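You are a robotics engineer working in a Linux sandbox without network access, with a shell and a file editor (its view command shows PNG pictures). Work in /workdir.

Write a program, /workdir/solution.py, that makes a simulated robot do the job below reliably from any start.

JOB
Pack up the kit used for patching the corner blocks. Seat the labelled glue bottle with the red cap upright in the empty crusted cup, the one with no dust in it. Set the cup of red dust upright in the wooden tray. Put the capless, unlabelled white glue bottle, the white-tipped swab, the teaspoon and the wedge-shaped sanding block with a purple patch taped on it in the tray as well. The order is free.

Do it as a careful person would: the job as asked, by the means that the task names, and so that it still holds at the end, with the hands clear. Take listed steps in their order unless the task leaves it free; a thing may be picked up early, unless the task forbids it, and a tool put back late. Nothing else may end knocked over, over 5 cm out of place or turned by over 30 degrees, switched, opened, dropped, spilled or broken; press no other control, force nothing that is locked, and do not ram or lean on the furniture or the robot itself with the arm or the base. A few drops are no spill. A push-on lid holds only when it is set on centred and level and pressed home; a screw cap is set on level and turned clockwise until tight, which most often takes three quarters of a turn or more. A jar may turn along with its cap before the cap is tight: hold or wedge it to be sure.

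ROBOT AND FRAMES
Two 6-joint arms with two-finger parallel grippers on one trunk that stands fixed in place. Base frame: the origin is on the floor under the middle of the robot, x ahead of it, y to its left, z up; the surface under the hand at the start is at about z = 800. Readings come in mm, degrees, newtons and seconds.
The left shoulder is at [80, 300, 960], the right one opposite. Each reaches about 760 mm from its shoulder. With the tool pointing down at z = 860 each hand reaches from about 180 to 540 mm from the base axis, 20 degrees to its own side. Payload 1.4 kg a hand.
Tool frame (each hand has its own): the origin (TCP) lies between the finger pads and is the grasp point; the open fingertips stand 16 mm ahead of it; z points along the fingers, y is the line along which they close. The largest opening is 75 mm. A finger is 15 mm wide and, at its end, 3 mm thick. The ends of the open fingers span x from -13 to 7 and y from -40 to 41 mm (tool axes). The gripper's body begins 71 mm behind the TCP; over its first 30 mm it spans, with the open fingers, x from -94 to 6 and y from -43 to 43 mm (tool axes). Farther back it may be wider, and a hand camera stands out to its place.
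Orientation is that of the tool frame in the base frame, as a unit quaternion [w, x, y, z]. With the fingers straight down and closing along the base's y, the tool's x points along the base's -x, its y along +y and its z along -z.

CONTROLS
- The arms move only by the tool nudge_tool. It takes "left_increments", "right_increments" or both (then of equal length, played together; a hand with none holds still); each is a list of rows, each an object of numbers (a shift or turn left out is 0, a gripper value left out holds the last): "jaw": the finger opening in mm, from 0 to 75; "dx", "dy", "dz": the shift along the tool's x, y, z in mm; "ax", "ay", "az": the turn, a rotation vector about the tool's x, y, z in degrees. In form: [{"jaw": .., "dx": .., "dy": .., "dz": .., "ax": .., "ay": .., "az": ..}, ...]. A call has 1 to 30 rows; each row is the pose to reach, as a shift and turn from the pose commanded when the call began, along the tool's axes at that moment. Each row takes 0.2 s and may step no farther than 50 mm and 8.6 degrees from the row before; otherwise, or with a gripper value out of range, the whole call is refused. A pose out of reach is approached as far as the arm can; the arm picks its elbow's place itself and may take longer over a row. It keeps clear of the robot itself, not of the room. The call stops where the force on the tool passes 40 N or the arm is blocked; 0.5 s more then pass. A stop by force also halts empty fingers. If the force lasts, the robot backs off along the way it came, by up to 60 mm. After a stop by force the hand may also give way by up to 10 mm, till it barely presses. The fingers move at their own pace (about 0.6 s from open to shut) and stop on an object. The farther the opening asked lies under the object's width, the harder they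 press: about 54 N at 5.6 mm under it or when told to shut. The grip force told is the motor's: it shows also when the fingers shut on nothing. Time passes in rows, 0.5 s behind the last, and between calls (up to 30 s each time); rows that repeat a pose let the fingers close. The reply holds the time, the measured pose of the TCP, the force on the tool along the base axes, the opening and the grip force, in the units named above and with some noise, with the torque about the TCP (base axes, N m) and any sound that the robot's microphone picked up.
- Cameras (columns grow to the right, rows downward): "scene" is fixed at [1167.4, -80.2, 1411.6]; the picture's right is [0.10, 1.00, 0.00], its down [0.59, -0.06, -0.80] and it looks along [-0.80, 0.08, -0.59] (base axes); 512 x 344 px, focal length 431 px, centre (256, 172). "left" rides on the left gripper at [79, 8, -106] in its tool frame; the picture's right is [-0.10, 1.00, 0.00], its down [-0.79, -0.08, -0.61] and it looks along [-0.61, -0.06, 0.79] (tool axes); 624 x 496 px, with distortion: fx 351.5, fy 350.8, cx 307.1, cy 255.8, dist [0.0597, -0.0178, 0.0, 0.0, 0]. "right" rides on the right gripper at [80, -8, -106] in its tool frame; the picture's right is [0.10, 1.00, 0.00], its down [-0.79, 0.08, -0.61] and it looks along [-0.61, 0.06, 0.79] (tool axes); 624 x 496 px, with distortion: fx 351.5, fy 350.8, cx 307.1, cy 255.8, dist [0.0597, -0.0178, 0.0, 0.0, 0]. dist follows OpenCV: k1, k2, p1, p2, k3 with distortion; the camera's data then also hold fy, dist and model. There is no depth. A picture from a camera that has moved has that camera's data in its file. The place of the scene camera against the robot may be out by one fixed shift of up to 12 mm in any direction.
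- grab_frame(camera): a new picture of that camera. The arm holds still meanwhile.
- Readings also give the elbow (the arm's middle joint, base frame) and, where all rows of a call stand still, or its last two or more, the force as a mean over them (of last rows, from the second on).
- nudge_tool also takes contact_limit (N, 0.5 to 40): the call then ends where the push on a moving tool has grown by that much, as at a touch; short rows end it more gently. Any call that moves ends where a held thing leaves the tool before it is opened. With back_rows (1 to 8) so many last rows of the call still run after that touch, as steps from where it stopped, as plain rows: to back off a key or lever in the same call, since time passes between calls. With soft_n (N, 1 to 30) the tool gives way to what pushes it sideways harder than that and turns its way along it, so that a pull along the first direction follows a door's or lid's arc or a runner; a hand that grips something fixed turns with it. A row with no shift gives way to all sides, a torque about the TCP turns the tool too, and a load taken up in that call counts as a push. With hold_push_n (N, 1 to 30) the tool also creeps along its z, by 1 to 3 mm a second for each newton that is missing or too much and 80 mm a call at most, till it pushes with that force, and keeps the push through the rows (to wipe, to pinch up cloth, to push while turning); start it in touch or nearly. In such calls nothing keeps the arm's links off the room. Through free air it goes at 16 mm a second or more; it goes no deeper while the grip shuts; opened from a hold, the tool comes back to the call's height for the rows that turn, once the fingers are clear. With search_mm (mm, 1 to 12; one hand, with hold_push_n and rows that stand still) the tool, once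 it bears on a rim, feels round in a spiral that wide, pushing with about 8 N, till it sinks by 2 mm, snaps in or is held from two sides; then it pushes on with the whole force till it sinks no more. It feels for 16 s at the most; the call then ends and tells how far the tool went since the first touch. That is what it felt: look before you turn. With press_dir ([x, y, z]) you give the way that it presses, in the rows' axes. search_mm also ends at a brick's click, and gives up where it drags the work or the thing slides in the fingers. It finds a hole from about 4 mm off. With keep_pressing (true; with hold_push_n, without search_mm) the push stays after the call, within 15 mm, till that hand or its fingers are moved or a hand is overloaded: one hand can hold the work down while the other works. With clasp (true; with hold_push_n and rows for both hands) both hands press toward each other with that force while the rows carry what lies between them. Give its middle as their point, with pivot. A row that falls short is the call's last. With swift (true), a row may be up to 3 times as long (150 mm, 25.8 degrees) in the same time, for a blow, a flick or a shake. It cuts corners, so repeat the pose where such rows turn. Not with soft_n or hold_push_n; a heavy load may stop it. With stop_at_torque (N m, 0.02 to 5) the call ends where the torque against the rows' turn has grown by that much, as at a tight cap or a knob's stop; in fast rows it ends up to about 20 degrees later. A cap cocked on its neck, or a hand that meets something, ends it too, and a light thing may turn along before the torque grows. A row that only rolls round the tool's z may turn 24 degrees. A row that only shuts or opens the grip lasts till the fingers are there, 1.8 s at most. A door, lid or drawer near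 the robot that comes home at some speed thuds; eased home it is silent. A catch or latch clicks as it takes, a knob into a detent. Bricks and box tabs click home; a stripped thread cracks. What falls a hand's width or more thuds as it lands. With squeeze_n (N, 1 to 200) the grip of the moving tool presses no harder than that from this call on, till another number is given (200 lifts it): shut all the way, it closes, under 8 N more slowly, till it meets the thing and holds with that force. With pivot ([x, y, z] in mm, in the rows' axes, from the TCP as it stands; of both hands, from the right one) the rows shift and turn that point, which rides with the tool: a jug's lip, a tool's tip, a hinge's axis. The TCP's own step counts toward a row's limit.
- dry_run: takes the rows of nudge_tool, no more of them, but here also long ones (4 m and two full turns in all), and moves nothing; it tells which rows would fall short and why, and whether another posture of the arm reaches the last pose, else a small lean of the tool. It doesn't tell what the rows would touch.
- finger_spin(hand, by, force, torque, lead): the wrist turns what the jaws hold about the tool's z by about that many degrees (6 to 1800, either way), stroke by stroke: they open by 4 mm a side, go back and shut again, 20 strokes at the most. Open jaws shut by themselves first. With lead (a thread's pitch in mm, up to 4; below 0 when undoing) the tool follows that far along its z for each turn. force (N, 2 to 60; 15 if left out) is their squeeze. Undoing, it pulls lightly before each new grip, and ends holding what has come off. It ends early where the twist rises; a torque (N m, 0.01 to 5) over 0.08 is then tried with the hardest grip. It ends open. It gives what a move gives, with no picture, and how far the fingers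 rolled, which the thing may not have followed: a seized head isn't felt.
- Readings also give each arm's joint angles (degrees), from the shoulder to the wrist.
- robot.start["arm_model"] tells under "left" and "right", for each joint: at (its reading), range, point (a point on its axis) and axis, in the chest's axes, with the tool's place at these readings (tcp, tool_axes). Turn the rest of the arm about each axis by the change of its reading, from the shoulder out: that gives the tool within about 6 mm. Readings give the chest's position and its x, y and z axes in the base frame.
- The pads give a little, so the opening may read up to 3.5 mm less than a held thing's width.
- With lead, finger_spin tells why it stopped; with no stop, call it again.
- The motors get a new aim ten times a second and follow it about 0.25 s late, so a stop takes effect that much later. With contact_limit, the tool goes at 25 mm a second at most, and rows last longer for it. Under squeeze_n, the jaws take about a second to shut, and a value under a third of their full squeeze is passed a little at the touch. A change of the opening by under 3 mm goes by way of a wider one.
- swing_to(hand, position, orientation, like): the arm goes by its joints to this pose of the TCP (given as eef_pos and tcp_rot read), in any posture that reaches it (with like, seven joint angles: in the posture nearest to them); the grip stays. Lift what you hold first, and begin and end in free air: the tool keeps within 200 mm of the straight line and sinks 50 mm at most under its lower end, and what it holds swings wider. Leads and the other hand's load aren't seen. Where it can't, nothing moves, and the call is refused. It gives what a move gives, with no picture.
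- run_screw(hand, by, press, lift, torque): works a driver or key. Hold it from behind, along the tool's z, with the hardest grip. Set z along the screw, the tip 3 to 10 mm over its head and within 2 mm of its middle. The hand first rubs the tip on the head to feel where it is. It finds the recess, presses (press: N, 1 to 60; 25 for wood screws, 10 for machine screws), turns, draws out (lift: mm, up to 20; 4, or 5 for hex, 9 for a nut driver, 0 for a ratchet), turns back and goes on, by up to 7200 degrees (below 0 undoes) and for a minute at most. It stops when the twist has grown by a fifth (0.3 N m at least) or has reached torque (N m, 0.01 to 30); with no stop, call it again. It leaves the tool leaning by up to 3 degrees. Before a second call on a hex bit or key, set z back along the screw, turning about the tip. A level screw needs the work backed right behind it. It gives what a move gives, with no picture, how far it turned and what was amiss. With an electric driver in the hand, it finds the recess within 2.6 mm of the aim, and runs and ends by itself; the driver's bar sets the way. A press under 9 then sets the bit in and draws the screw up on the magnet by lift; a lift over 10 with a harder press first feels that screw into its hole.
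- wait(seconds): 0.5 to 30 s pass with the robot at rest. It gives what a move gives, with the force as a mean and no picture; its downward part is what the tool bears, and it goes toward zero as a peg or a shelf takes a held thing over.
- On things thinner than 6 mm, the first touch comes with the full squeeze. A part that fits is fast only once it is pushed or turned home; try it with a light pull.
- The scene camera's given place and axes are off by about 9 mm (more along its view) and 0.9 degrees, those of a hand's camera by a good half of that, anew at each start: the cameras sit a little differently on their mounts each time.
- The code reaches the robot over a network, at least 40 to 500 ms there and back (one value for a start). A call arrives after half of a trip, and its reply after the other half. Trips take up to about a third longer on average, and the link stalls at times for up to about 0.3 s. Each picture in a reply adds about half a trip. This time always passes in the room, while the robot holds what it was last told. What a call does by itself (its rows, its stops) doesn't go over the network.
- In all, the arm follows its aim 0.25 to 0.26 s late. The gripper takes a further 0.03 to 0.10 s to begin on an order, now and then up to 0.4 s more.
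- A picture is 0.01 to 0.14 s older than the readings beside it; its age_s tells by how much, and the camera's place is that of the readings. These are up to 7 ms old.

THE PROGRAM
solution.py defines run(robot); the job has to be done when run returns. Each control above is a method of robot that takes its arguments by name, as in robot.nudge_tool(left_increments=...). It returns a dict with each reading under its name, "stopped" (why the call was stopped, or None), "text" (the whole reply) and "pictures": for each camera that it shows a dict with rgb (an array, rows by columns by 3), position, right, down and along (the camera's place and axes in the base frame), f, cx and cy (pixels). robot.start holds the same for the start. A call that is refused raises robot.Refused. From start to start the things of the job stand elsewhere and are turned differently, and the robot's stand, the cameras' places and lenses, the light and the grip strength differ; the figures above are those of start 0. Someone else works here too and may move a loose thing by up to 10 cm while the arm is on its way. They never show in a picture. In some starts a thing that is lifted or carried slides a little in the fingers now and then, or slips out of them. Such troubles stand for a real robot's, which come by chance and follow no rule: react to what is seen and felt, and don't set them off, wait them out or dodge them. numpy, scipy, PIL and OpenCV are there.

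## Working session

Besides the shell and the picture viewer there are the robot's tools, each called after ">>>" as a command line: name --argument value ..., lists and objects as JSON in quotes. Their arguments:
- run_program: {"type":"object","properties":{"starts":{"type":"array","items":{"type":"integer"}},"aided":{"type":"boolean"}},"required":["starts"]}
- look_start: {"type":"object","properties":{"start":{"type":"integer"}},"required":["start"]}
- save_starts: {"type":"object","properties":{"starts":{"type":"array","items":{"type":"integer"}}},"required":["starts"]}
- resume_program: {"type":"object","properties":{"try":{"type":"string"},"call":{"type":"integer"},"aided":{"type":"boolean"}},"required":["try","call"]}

Start 0 reads:
clock: 0.0
left_eef_pos: [398.1, 298.1, 885.6]
left_tcp_rot: [0.003, 0.004, 1.0, -0.003]
left_force: [0.0, 0.0, 0.1]
left_ft_torque: [0.02, 0.01, -0.01]
left_opening: 74.9
left_grip_force: 0.0
left_joint angles: [0.2, 26.7, 0.0, 93.2, 59.9, 89.7, -0.2]
left_elbow: [199.0, 299.8, 1196.1]
right_eef_pos: [396.8, -300.6, 884.5]
right_tcp_rot: [0.0, 0.0, 1.0, 0.004]
right_force: [-0.2, 0.1, 0.0]
right_ft_torque: [-0.01, 0.01, 0.0]
right_opening: 74.9
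right_grip_force: 0.0
right_joint angles: [-0.3, 26.8, 0.0, 93.3, 60.0, 89.6, -0.3]
right_elbow: [199.0, -301.0, 1195.9]
chest position: [0.0, -0.1, 960.0]
chest axes: [[1.0, 0.0, 0.0], [0.0, 1.0, 0.0], [0.0, 0.0, 1.0]]
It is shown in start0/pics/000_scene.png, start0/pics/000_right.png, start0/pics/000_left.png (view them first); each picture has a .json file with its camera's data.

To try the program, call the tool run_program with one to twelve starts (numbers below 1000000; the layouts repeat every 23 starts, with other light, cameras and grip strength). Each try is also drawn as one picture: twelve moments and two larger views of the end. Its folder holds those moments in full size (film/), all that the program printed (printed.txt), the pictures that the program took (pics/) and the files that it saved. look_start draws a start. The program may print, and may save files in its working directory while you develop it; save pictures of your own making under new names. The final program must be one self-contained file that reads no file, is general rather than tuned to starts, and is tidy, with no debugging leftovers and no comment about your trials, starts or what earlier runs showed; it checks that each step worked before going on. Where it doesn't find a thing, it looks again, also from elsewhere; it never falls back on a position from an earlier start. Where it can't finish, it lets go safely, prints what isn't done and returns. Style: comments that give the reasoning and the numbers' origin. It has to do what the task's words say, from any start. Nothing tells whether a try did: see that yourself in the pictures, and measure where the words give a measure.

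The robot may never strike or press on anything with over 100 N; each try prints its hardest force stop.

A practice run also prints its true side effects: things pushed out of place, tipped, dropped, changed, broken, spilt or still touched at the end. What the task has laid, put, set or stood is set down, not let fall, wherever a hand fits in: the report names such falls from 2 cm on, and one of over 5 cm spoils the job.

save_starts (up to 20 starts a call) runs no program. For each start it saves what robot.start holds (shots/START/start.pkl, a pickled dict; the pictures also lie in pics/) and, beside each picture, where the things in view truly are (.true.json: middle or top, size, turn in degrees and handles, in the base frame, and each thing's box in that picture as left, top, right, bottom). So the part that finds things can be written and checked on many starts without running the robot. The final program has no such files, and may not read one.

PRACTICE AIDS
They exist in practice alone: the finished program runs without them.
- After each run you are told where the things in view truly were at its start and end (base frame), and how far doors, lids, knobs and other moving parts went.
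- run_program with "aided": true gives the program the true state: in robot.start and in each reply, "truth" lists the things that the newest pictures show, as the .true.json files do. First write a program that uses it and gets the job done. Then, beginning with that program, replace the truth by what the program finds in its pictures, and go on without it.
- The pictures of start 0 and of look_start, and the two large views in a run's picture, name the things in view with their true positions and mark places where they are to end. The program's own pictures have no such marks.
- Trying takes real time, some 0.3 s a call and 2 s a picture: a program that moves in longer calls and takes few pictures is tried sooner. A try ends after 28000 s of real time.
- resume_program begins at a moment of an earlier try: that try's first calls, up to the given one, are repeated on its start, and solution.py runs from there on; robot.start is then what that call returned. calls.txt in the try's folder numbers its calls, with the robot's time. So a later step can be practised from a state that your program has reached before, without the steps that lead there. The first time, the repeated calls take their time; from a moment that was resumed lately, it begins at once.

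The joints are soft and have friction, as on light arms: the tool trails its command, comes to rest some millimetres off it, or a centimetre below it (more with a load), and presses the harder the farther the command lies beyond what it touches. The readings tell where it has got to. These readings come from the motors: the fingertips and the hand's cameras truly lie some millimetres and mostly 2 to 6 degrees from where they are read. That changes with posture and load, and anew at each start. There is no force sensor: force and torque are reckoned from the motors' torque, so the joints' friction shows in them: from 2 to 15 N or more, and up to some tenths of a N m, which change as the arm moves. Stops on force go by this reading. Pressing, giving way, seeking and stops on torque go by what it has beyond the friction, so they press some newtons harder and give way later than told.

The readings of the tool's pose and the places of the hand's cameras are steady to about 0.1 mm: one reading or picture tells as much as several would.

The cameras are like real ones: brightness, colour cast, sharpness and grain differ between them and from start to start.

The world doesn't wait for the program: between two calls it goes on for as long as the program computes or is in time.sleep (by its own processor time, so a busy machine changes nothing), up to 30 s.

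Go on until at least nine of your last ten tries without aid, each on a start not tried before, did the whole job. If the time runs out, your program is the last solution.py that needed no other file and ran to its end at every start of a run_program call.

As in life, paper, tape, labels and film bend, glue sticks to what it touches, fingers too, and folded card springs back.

```bash
cd /workdir; ls -laR . | head -50; cat start0/pics/*.json; nproc; free -g; python3 -c "import cv2, scipy, numpy; print(cv2.__version__, scipy.__version__, numpy.__version__)"; python3 --version; pip list 2>/dev/null
```

```text
.:
total 16
drwxr-xr-x  4 agent agent 4096 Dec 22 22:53 .
drwxr-xr-x 22 root  root  4096 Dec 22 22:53 ..
drwxr-xr-x  2 agent agent 4096 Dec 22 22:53 pics
drwxr-xr-x  3 agent agent 4096 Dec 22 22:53 start0

./pics:
total 8
drwxr-xr-x 2 agent agent 4096 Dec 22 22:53 .
drwxr-xr-x 4 agent agent 4096 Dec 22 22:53 ..

./start0:
total 12
drwxr-xr-x 3 agent agent 4096 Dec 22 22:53 .
drwxr-xr-x 4 agent agent 4096 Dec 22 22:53 ..
drwxr-xr-x 2 agent agent 4096 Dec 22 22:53 pics

./start0/pics:
total 1016
drwxr-xr-x 2 agent agent   4096 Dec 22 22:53 .
drwxr-xr-x 3 agent agent   4096 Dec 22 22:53 ..
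-rw-r--r-- 1 agent agent    268 Jan  1  1970 000_left.json
-rw-r--r-- 1 agent agent 435177 Jan  1  1970 000_left.png
-rw-r--r-- 1 agent agent    267 Jan  1  1970 000_right.json
-rw-r--r-- 1 agent agent 317553 Jan  1  1970 000_right.png
-rw-r--r-- 1 agent agent    193 Jan  1  1970 000_scene.json
-rw-r--r-- 1 agent agent 259121 Jan  1  1970 000_scene.png
{"position": [317.8, 308.0, 990.7], "right": [0.106, 0.9944, -0.0042], "down": [0.7821, -0.0807, 0.6179], "along": [0.6141, -0.0689, -0.7862], "f": 351.5, "cx": 307.1, "cy": 255.8, "fy": 350.8, "dist": [0.0597, -0.0178, 0.0, 0.0, 0], "model": "radial", "age_s": 0.023}{"position": [316.6, -310.4, 990.7], "right": [-0.0959, 0.9953, 0.0079], "down": [0.7861, 0.0708, 0.614], "along": [0.6106, 0.0651, -0.7893], "f": 351.5, "cx": 307.1, "cy": 255.8, "fy": 350.8, "dist": [0.0597, -0.0178, 0.0, 0.0, 0], "model": "radial", "age_s": 0.023}{"position": [1167.4, -80.2, 1411.6], "right": [0.0993, 0.9951, 0.0], "down": [0.5911, -0.059, -0.8044], "along": [-0.8005, 0.0798, -0.594], "f": 431.4, "cx": 256.0, "cy": 172.0, "age_s": 0.07}2
               total        used        free      shared  buff/cache   available
Mem:               3           0           3           0           0           3
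Swap:              0           0           0
4.12.0 1.16.1 2.3.5
Python 3.13.15
```

View /workdir/start0/pics/000_scene.png

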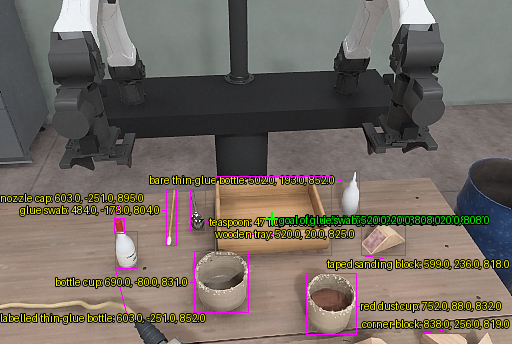

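View /workdir/start0/pics/000_right.png

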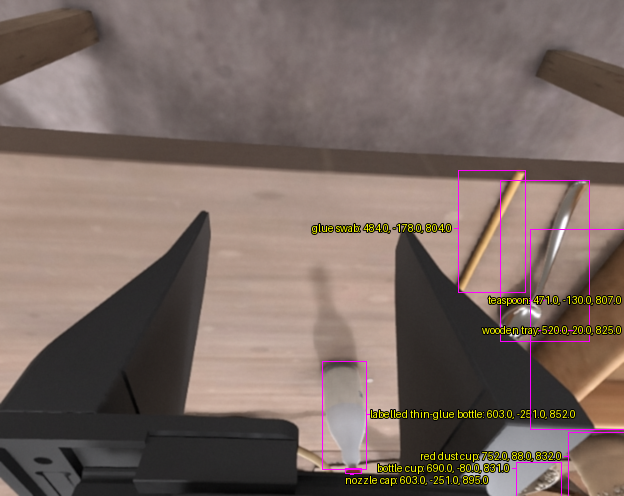

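View /workdir/start0/pics/000_left.png

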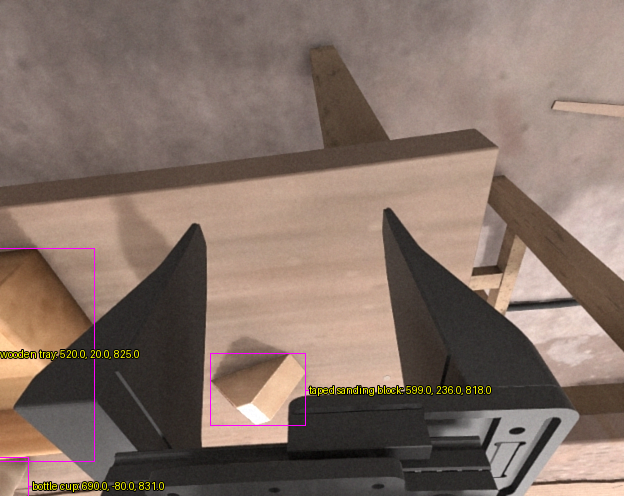

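>>> save_starts --starts '[0,1,2,3,4,5,6,7,8,9,10,11,12,13,14,15,16,17,18,19]'

```text
shots/0: start.pkl, pics/000_scene.true.json, pics/000_right.true.json, pics/000_left.true.json
shots/1: start.pkl, pics/000_scene.true.json, pics/000_right.true.json, pics/000_left.true.json
shots/2: start.pkl, pics/000_scene.true.json, pics/000_right.true.json, pics/000_left.true.json
shots/3: start.pkl, pics/000_scene.true.json, pics/000_right.true.json, pics/000_left.true.json
shots/4: start.pkl, pics/000_scene.true.json, pics/000_right.true.json, pics/000_left.true.json
shots/5: start.pkl, pics/000_scene.true.json, pics/000_right.true.json, pics/000_left.true.json
shots/6: start.pkl, pics/000_scene.true.json, pics/000_right.true.json, pics/000_left.true.json
shots/7: start.pkl, pics/000_scene.true.json, pics/000_right.true.json, pics/000_left.true.json
shots/8: start.pkl, pics/000_scene.true.json, pics/000_right.true.json, pics/000_left.true.json
shots/9: start.pkl, pics/000_scene.true.json, pics/000_right.true.json, pics/000_left.true.json
shots/10: start.pkl, pics/000_scene.true.json, pics/000_right.true.json, pics/000_left.true.json
shots/11: start.pkl, pics/000_scene.true.json, pics/000_right.true.json, pics/000_left.true.json
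shots/12: start.pkl, pics/000_scene.true.json, pics/000_right.true.json, pics/000_left.true.json
shots/13: start.pkl, pics/000_scene.true.json, pics/000_right.true.json, pics/000_left.true.json
shots/14: start.pkl, pics/000_scene.true.json, pics/000_right.true.json, pics/000_left.true.json
shots/15: start.pkl, pics/000_scene.true.json, pics/000_right.true.json, pics/000_left.true.json
shots/16: start.pkl, pics/000_scene.true.json, pics/000_right.true.json, pics/000_left.true.json
shots/17: start.pkl, pics/000_scene.true.json, pics/000_right.true.json, pics/000_left.true.json
shots/18: start.pkl, pics/000_scene.true.json, pics/000_right.true.json, pics/000_left.true.json
shots/19: start.pkl, pics/000_scene.true.json, pics/000_right.true.json, pics/000_left.true.json
```

>>> look_start --start 1

```text
clock: 0.0
left_eef_pos: [399.0, 297.3, 884.3]
left_tcp_rot: [0.004, 0.004, 1.0, -0.004]
left_force: [0.5, 0.7, 0.4]
left_ft_torque: [0.03, -0.05, 0.0]
left_opening: 75.0
left_grip_force: 0.1
left_joint angles: [0.3, 26.8, 0.0, 93.2, 59.5, 89.6, -0.2]
left_elbow: [199.1, 299.1, 1196.1]
right_eef_pos: [397.1, -303.0, 884.4]
right_tcp_rot: [0.0, 0.0, 1.0, -0.003]
right_force: [-0.6, -0.3, -0.4]
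right_ft_torque: [0.01, 0.04, -0.02]
right_opening: 75.0
right_grip_force: 0.0
right_joint angles: [-0.3, 26.8, 0.0, 93.3, 59.9, 90.3, -0.3]
right_elbow: [199.0, -300.9, 1196.0]
chest position: [-0.0, 0.1, 960.1]
chest axes: [[1.0, 0.0, 0.0], [0.0, 1.0, 0.0], [0.0, 0.0, 1.0]]
pictures: runs/002_start1/pics/000_scene.png, runs/002_start1/pics/000_right.png, runs/002_start1/pics/000_left.png
```

>>> save_starts --starts '[20,21,22,23,24,25,26,27,28,29,30,31,32,33,34,35,36,37,38,39]'

```text
shots/20: start.pkl, pics/000_scene.true.json, pics/000_right.true.json, pics/000_left.true.json
shots/21: start.pkl, pics/000_scene.true.json, pics/000_right.true.json, pics/000_left.true.json
shots/22: start.pkl, pics/000_scene.true.json, pics/000_right.true.json, pics/000_left.true.json
shots/23: start.pkl, pics/000_scene.true.json, pics/000_right.true.json, pics/000_left.true.json
shots/24: start.pkl, pics/000_scene.true.json, pics/000_right.true.json, pics/000_left.true.json
shots/25: start.pkl, pics/000_scene.true.json, pics/000_right.true.json, pics/000_left.true.json
shots/26: start.pkl, pics/000_scene.true.json, pics/000_right.true.json, pics/000_left.true.json
shots/27: start.pkl, pics/000_scene.true.json, pics/000_right.true.json, pics/000_left.true.json
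shots/28: start.pkl, pics/000_scene.true.json, pics/000_right.true.json, pics/000_left.true.json
shots/29: start.pkl, pics/000_scene.true.json, pics/000_right.true.json, pics/000_left.true.json
shots/30: start.pkl, pics/000_scene.true.json, pics/000_right.true.json, pics/000_left.true.json
shots/31: start.pkl, pics/000_scene.true.json, pics/000_right.true.json, pics/000_left.true.json
shots/32: start.pkl, pics/000_scene.true.json, pics/000_right.true.json, pics/000_left.true.json
shots/33: start.pkl, pics/000_scene.true.json, pics/000_right.true.json, pics/000_left.true.json
shots/34: start.pkl, pics/000_scene.true.json, pics/000_right.true.json, pics/000_left.true.json
shots/35: start.pkl, pics/000_scene.true.json, pics/000_right.true.json, pics/000_left.true.json
shots/36: start.pkl, pics/000_scene.true.json, pics/000_right.true.json, pics/000_left.true.json
shots/37: start.pkl, pics/000_scene.true.json, pics/000_right.true.json, pics/000_left.true.json
shots/38: start.pkl, pics/000_scene.true.json, pics/000_right.true.json, pics/000_left.true.json
shots/39: start.pkl, pics/000_scene.true.json, pics/000_right.true.json, pics/000_left.true.json
```

```bash
cd /workdir; ls -R shots/0 runs; cat shots/0/pics/000_scene.true.json; echo; python3 -c "
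import pickle,pprint
d=pickle.load(open('shots/0/start.pkl','rb'))
for k,v in d.items():
    if k=='pictures':
        for c,p in v.items():
            print(c,{kk:(vv if kk!='rgb' else vv.shape) for kk,vv in p.items()})
    else: print(k,':',v)
"
```

```text
runs:
002_start1

runs/002_start1:
pics

runs/002_start1/pics:
000_left.json
000_left.png
000_right.json
000_right.png
000_scene.json
000_scene.png

shots/0:
pics
start.pkl

shots/0/pics:
000_left.json
000_left.png
000_left.true.json
000_right.json
000_right.png
000_right.true.json
000_scene.json
000_scene.png
000_scene.true.json
{"time_s": 0.0, "things": [{"name": "labelled thin-glue bottle", "centre": [603.0, -251.0, 852.0], "size": [33.0, 33.0, 104.0], "yaw": 167.0, "tilt": 0, "foot_top_z": [800.0, 904.0], "box": [115, 231, 137, 268]}, {"name": "taped sanding block", "centre": [599.0, 236.0, 818.0], "size": [84.0, 31.0, 36.0], "yaw": 110.0, "tilt": 0, "foot_top_z": [800.0, 836.0], "box": [361, 223, 405, 255]}, {"name": "wooden tray", "top": [520.0, 20.0, 808.0], "size": [190.0, 150.0], "yaw": -92.0}, {"name": "red dust cup", "centre": [752.0, 88.0, 832.0], "size": [73.0, 71.0, 64.0], "yaw": -97.0, "tilt": 0, "foot_top_z": [800.0, 864.0], "box": [306, 273, 356, 334]}, {"name": "bare thin-glue bottle", "centre": [502.0, 193.0, 852.0], "size": [33.0, 33.0, 104.0], "yaw": -34.0, "tilt": 0, "foot_top_z": [800.0, 904.0], "box": [341, 171, 359, 215]}, {"name": "teaspoon", "centre": [471.0, -130.0, 807.0], "size": [140.0, 29.0, 14.0], "yaw": 7.0, "tilt": 0, "foot_top_z": [800.0, 814.0], "handles": [[452.0, -132.0, 807.0]], "box": [190, 189, 205, 231]}, {"name": "glue swab", "centre": [484.0, -178.0, 804.0], "size": [172.0, 10.0, 10.0], "yaw": -1.0, "tilt": 1, "foot_top_z": [797.0, 810.0], "box": [166, 189, 176, 245]},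 {"name": "nozzle cap", "centre": [603.0, -251.0, 895.0], "size": [12.0, 12.0, 24.0], "yaw": 167.0, "tilt": 0, "foot_top_z": [883.0, 907.0], "box": [114, 218, 124, 233]}, {"name": "wooden tray", "centre": [520.0, 20.0, 825.0], "size": [210.0, 170.0, 50.0], "yaw": -90.0, "tilt": 0, "foot_top_z": [800.0, 850.0], "box": [215, 176, 331, 255]}, {"name": "bottle cup", "centre": [690.0, -80.0, 831.0], "size": [84.0, 82.0, 62.0], "yaw": -90.0, "tilt": 0, "foot_top_z": [800.0, 862.0], "box": [194, 251, 248, 312]}, {"name": "corner block", "centre": [838.0, 256.0, 819.0], "size": [84.0, 36.0, 31.0], "yaw": -142.0, "tilt": 180, "foot_top_z": [804.0, 835.0], "box": [419, 333, 467, 344]}]}
stopped : None
text : clock: 0.0
left_eef_pos: [398.1, 298.1, 885.6]
left_tcp_rot: [0.003, 0.004, 1.0, -0.003]
left_force: [0.0, 0.0, 0.1]
left_ft_torque: [0.02, 0.01, -0.01]
left_opening: 74.9
left_grip_force: 0.0
left_joint angles: [0.2, 26.7, 0.0, 93.2, 59.9, 89.7, -0.2]
left_elbow: [199.0, 299.8, 1196.1]
right_eef_pos: [396.8, -300.6, 884.5]
right_tcp_rot: [0.0, 0.0, 1.0, 0.004]
right_force: [-0.2, 0.1, 0.0]
right_ft_torque: [-0.01, 0.01, 0.0]
right_opening: 74.9
right_grip_force: 0.0
right_joint angles: [-0.3, 26.8, 0.0, 93.3, 60.0, 89.6, -0.3]
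right_elbow: [199.0, -301.0, 1195.9]
chest position: [0.0, -0.1, 960.0]
chest axes: [[1.0, 0.0, 0.0], [0.0, 1.0, 0.0], [0.0, 0.0, 1.0]]
clock : 0.0
left_eef_pos : [398.1, 298.1, 885.6]
left_tcp_rot : [0.003, 0.004, 1.0, -0.003]
left_force : [0.0, 0.0, 0.1]
left_ft_torque : [0.02, 0.01, -0.01]
left_opening : 74.9
left_grip_force : 0.0
left_joint angles : [0.2, 26.7, 0.0, 93.2, 59.9, 89.7, -0.2]
left_elbow : [199.0, 299.8, 1196.1]
right_eef_pos : [396.8, -300.6, 884.5]
right_tcp_rot : [0.0, 0.0, 1.0, 0.004]
right_force : [-0.2, 0.1, 0.0]
right_ft_torque : [-0.01, 0.01, 0.0]
right_opening : 74.9
right_grip_force : 0.0
right_joint angles : [-0.3, 26.8, 0.0, 93.3, 60.0, 89.6, -0.3]
right_elbow : [199.0, -301.0, 1195.9]
chest position : [0.0, -0.1, 960.0]
chest axes : [[1.0, 0.0, 0.0], [0.0, 1.0, 0.0], [0.0, 0.0, 1.0]]
scene {'position': array([1167.4,  -80.2, 1411.6]), 'right': array([0.0993, 0.9951, 0.    ]), 'down': array([ 0.5911, -0.059 , -0.8044]), 'along': array([-0.8005,  0.0798, -0.594 ]), 'f': 431.4, 'cx': 256.0, 'cy': 172.0, 'age_s': 0.07, 'rgb': (344, 512, 3)}
right {'position': array([ 316.6, -310.4,  990.7]), 'right': array([-0.0959,  0.9953,  0.0079]), 'down': array([0.7861, 0.0708, 0.614 ]), 'along': array([ 0.6106,  0.0651, -0.7893]), 'f': 351.5, 'cx': 307.1, 'cy': 255.8, 'fy': 350.8, 'dist': array([ 0.0597, -0.0178,  0.    ,  0.    ,  0.    ]), 'model': 'radial', 'age_s': 0.023, 'rgb': (496, 624, 3)}
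left {'position': array([317.8, 308. , 990.7]), 'right': array([ 0.106 ,  0.9944, -0.0042]), 'down': array([ 0.7821, -0.0807,  0.6179]), 'along': array([ 0.6141, -0.0689, -0.7862]), 'f': 351.5, 'cx': 307.1, 'cy': 255.8, 'fy': 350.8, 'dist': array([ 0.0597, -0.0178,  0.    ,  0.    ,  0.    ]), 'model': 'radial', 'age_s': 0.023, 'rgb': (496, 624, 3)}
arm_model : {'left': {'at': [0.18, 26.67, 0.0, 93.19, 59.89, 89.66, -0.22], 'range': [[-148.0, 173.0], [-88.0, 118.0], [0.0, 0.0], [2.0, 175.0], [-88.0, 88.0], [2.0, 178.0], [-118.0, 118.0]], 'point': [[60.0, 300.0, -40.9], [80.0, 299.9, 0.0], [80.0, 299.9, 0.0], [198.5, 299.5, 235.9], [440.9, 298.8, 166.0], [480.7, 298.7, 92.1], [441.3, 298.6, 56.7]], 'axis': [[0.0, 0.0, -1.0], [0.0032, 1.0, 0.0], [0.0, 0.0, 0.0], [0.0032, 1.0, 0.0], [0.0032, 1.0, 0.0], [1.0, -0.0032, 0.0043], [-0.0043, 0.0059, 1.0]], 'slides': [False, False, False, False, False, False, False], 'tcp': [397.9, 298.1, -74.5], 'tool_axes': [[-1.0, 0.0071, -0.0044], [0.0071, 1.0, -0.0059], [0.0043, -0.0059, -1.0]]}, 'right': {'at': [-0.29, 26.75, 0.0, 93.31, 59.97, 89.58, -0.28], 'range': [[-148.0, 173.0], [-88.0, 118.0], [0.0, 0.0], [2.0, 175.0], [-88.0, 88.0], [2.0, 178.0], [-118.0, 118.0]], 'point': [[60.0, -300.0, -40.9], [80.0, -300.1, 0.0], [80.0, -300.1, 0.0], [198.8, -300.7, 235.7], [440.9, -301.9, 164.9], [480.4, -302.1, 90.9], [440.9, -301.7, 55.6]], 'axis': [[0.0, 0.0, 1.0], [0.0051, 1.0, 0.0], [0.0, 0.0, 0.0], [0.0051, 1.0, 0.0], [0.0051, 1.0, 0.0], [-1.0, 0.0051, 0.0006], [-0.0006, 0.0073, -1.0]], 'slides': [False, False, False, False, False, False, False], 'tcp': [396.8, -300.7, -75.3], 'tool_axes': [[-1.0, 0.0002, 0.0006], [0.0002, 1.0, 0.0073], [-0.0006, 0.0073, -1.0]]}}
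```

```bash
cd /workdir; mkdir -p dev view; cat > dev/mont.py <<'E'
import pickle,cv2,numpy as np,sys
def load(s): return pickle.load(open(f'shots/{s}/start.pkl','rb'))
for g in range(4):
    ims=[]
    for s in range(g*6,g*6+6):
        im=load(s)['pictures']['scene']['rgb'][:,:,::-1].copy()
        im=cv2.resize(im,None,fx=1.5,fy=1.5,interpolation=cv2.INTER_CUBIC)
        cv2.putText(im,str(s),(5,25),0,0.9,(0,255,255),2)
        ims.append(im)
    cv2.imwrite(f'view/m{g}.png',np.vstack([np.hstack(ims[i:i+2]) for i in (0,2,4)]))
E
python3 dev/mont.py
python3 - <<'E'
import json,pickle,numpy as np
for s in range(40):
    d=pickle.load(open(f'/workdir/shots/{s}/start.pkl','rb'))
    p=d['pictures']['scene']
    th={}
    for c in ('scene','left','right'):
        for t in json.load(open(f'/workdir/shots/{s}/pics/000_{c}.true.json'))['things']:
            if 'centre' in t: th.setdefault(t['name'],t)
    print(s,p['position'],p['along'],p['f'],p['rgb'].shape,d['left_eef_pos'],d['right_eef_pos'],d['chest position'])
    if s<26:
      for n in sorted(th): print('    ',n,th[n]['centre'],th[n]['size'],th[n]['yaw'],th[n]['tilt'])
E
```

```text
0 [1167.4  -80.2 1411.6] [-0.8005  0.0798 -0.594 ] 431.4 (344, 512, 3) [398.1, 298.1, 885.6] [396.8, -300.6, 884.5] [0.0, -0.1, 960.0]
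     bare thin-glue bottle [502.0, 193.0, 852.0] [33.0, 33.0, 104.0] -34.0 0
     bottle cup [690.0, -80.0, 831.0] [84.0, 82.0, 62.0] -90.0 0
     corner block [838.0, 256.0, 819.0] [84.0, 36.0, 31.0] -142.0 180
     glue swab [484.0, -178.0, 804.0] [172.0, 10.0, 10.0] -1.0 1
     labelled thin-glue bottle [603.0, -251.0, 852.0] [33.0, 33.0, 104.0] 167.0 0
     nozzle cap [603.0, -251.0, 895.0] [12.0, 12.0, 24.0] 167.0 0
     red dust cup [752.0, 88.0, 832.0] [73.0, 71.0, 64.0] -97.0 0
     taped sanding block [599.0, 236.0, 818.0] [84.0, 31.0, 36.0] 110.0 0
     teaspoon [471.0, -130.0, 807.0] [140.0, 29.0, 14.0] 7.0 0
     wooden tray [520.0, 20.0, 825.0] [210.0, 170.0, 50.0] -90.0 0
1 [ 890.9 -433.1 1625.4] [-0.4318  0.4024 -0.8072] 387.9 (344, 512, 3) [399.0, 297.3, 884.3] [397.1, -303.0, 884.4] [-0.0, 0.1, 960.1]
     bare thin-glue bottle [384.0, 174.0, 852.0] [33.0, 33.0, 104.0] -40.0 0
     bottle cup [640.0, -130.0, 831.0] [84.0, 82.0, 62.0] -90.0 0
     corner block [788.0, 206.0, 819.0] [84.0, 36.0, 31.0] -142.0 180
     glue swab [416.0, -194.0, 803.0] [172.0, 10.0, 10.0] 156.0 5
     labelled thin-glue bottle [533.0, -230.0, 852.0] [33.0, 33.0, 104.0] 160.0 0
     nozzle cap [533.0, -230.0, 895.0] [12.0, 12.0, 24.0] 160.0 0
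     red dust cup [657.0, -6.0, 832.0] [73.0, 71.0, 64.0] 15.0 0Traceback (most recent call last):
  File "<stdin>", line 11, in <module>
KeyError: 'size'
```

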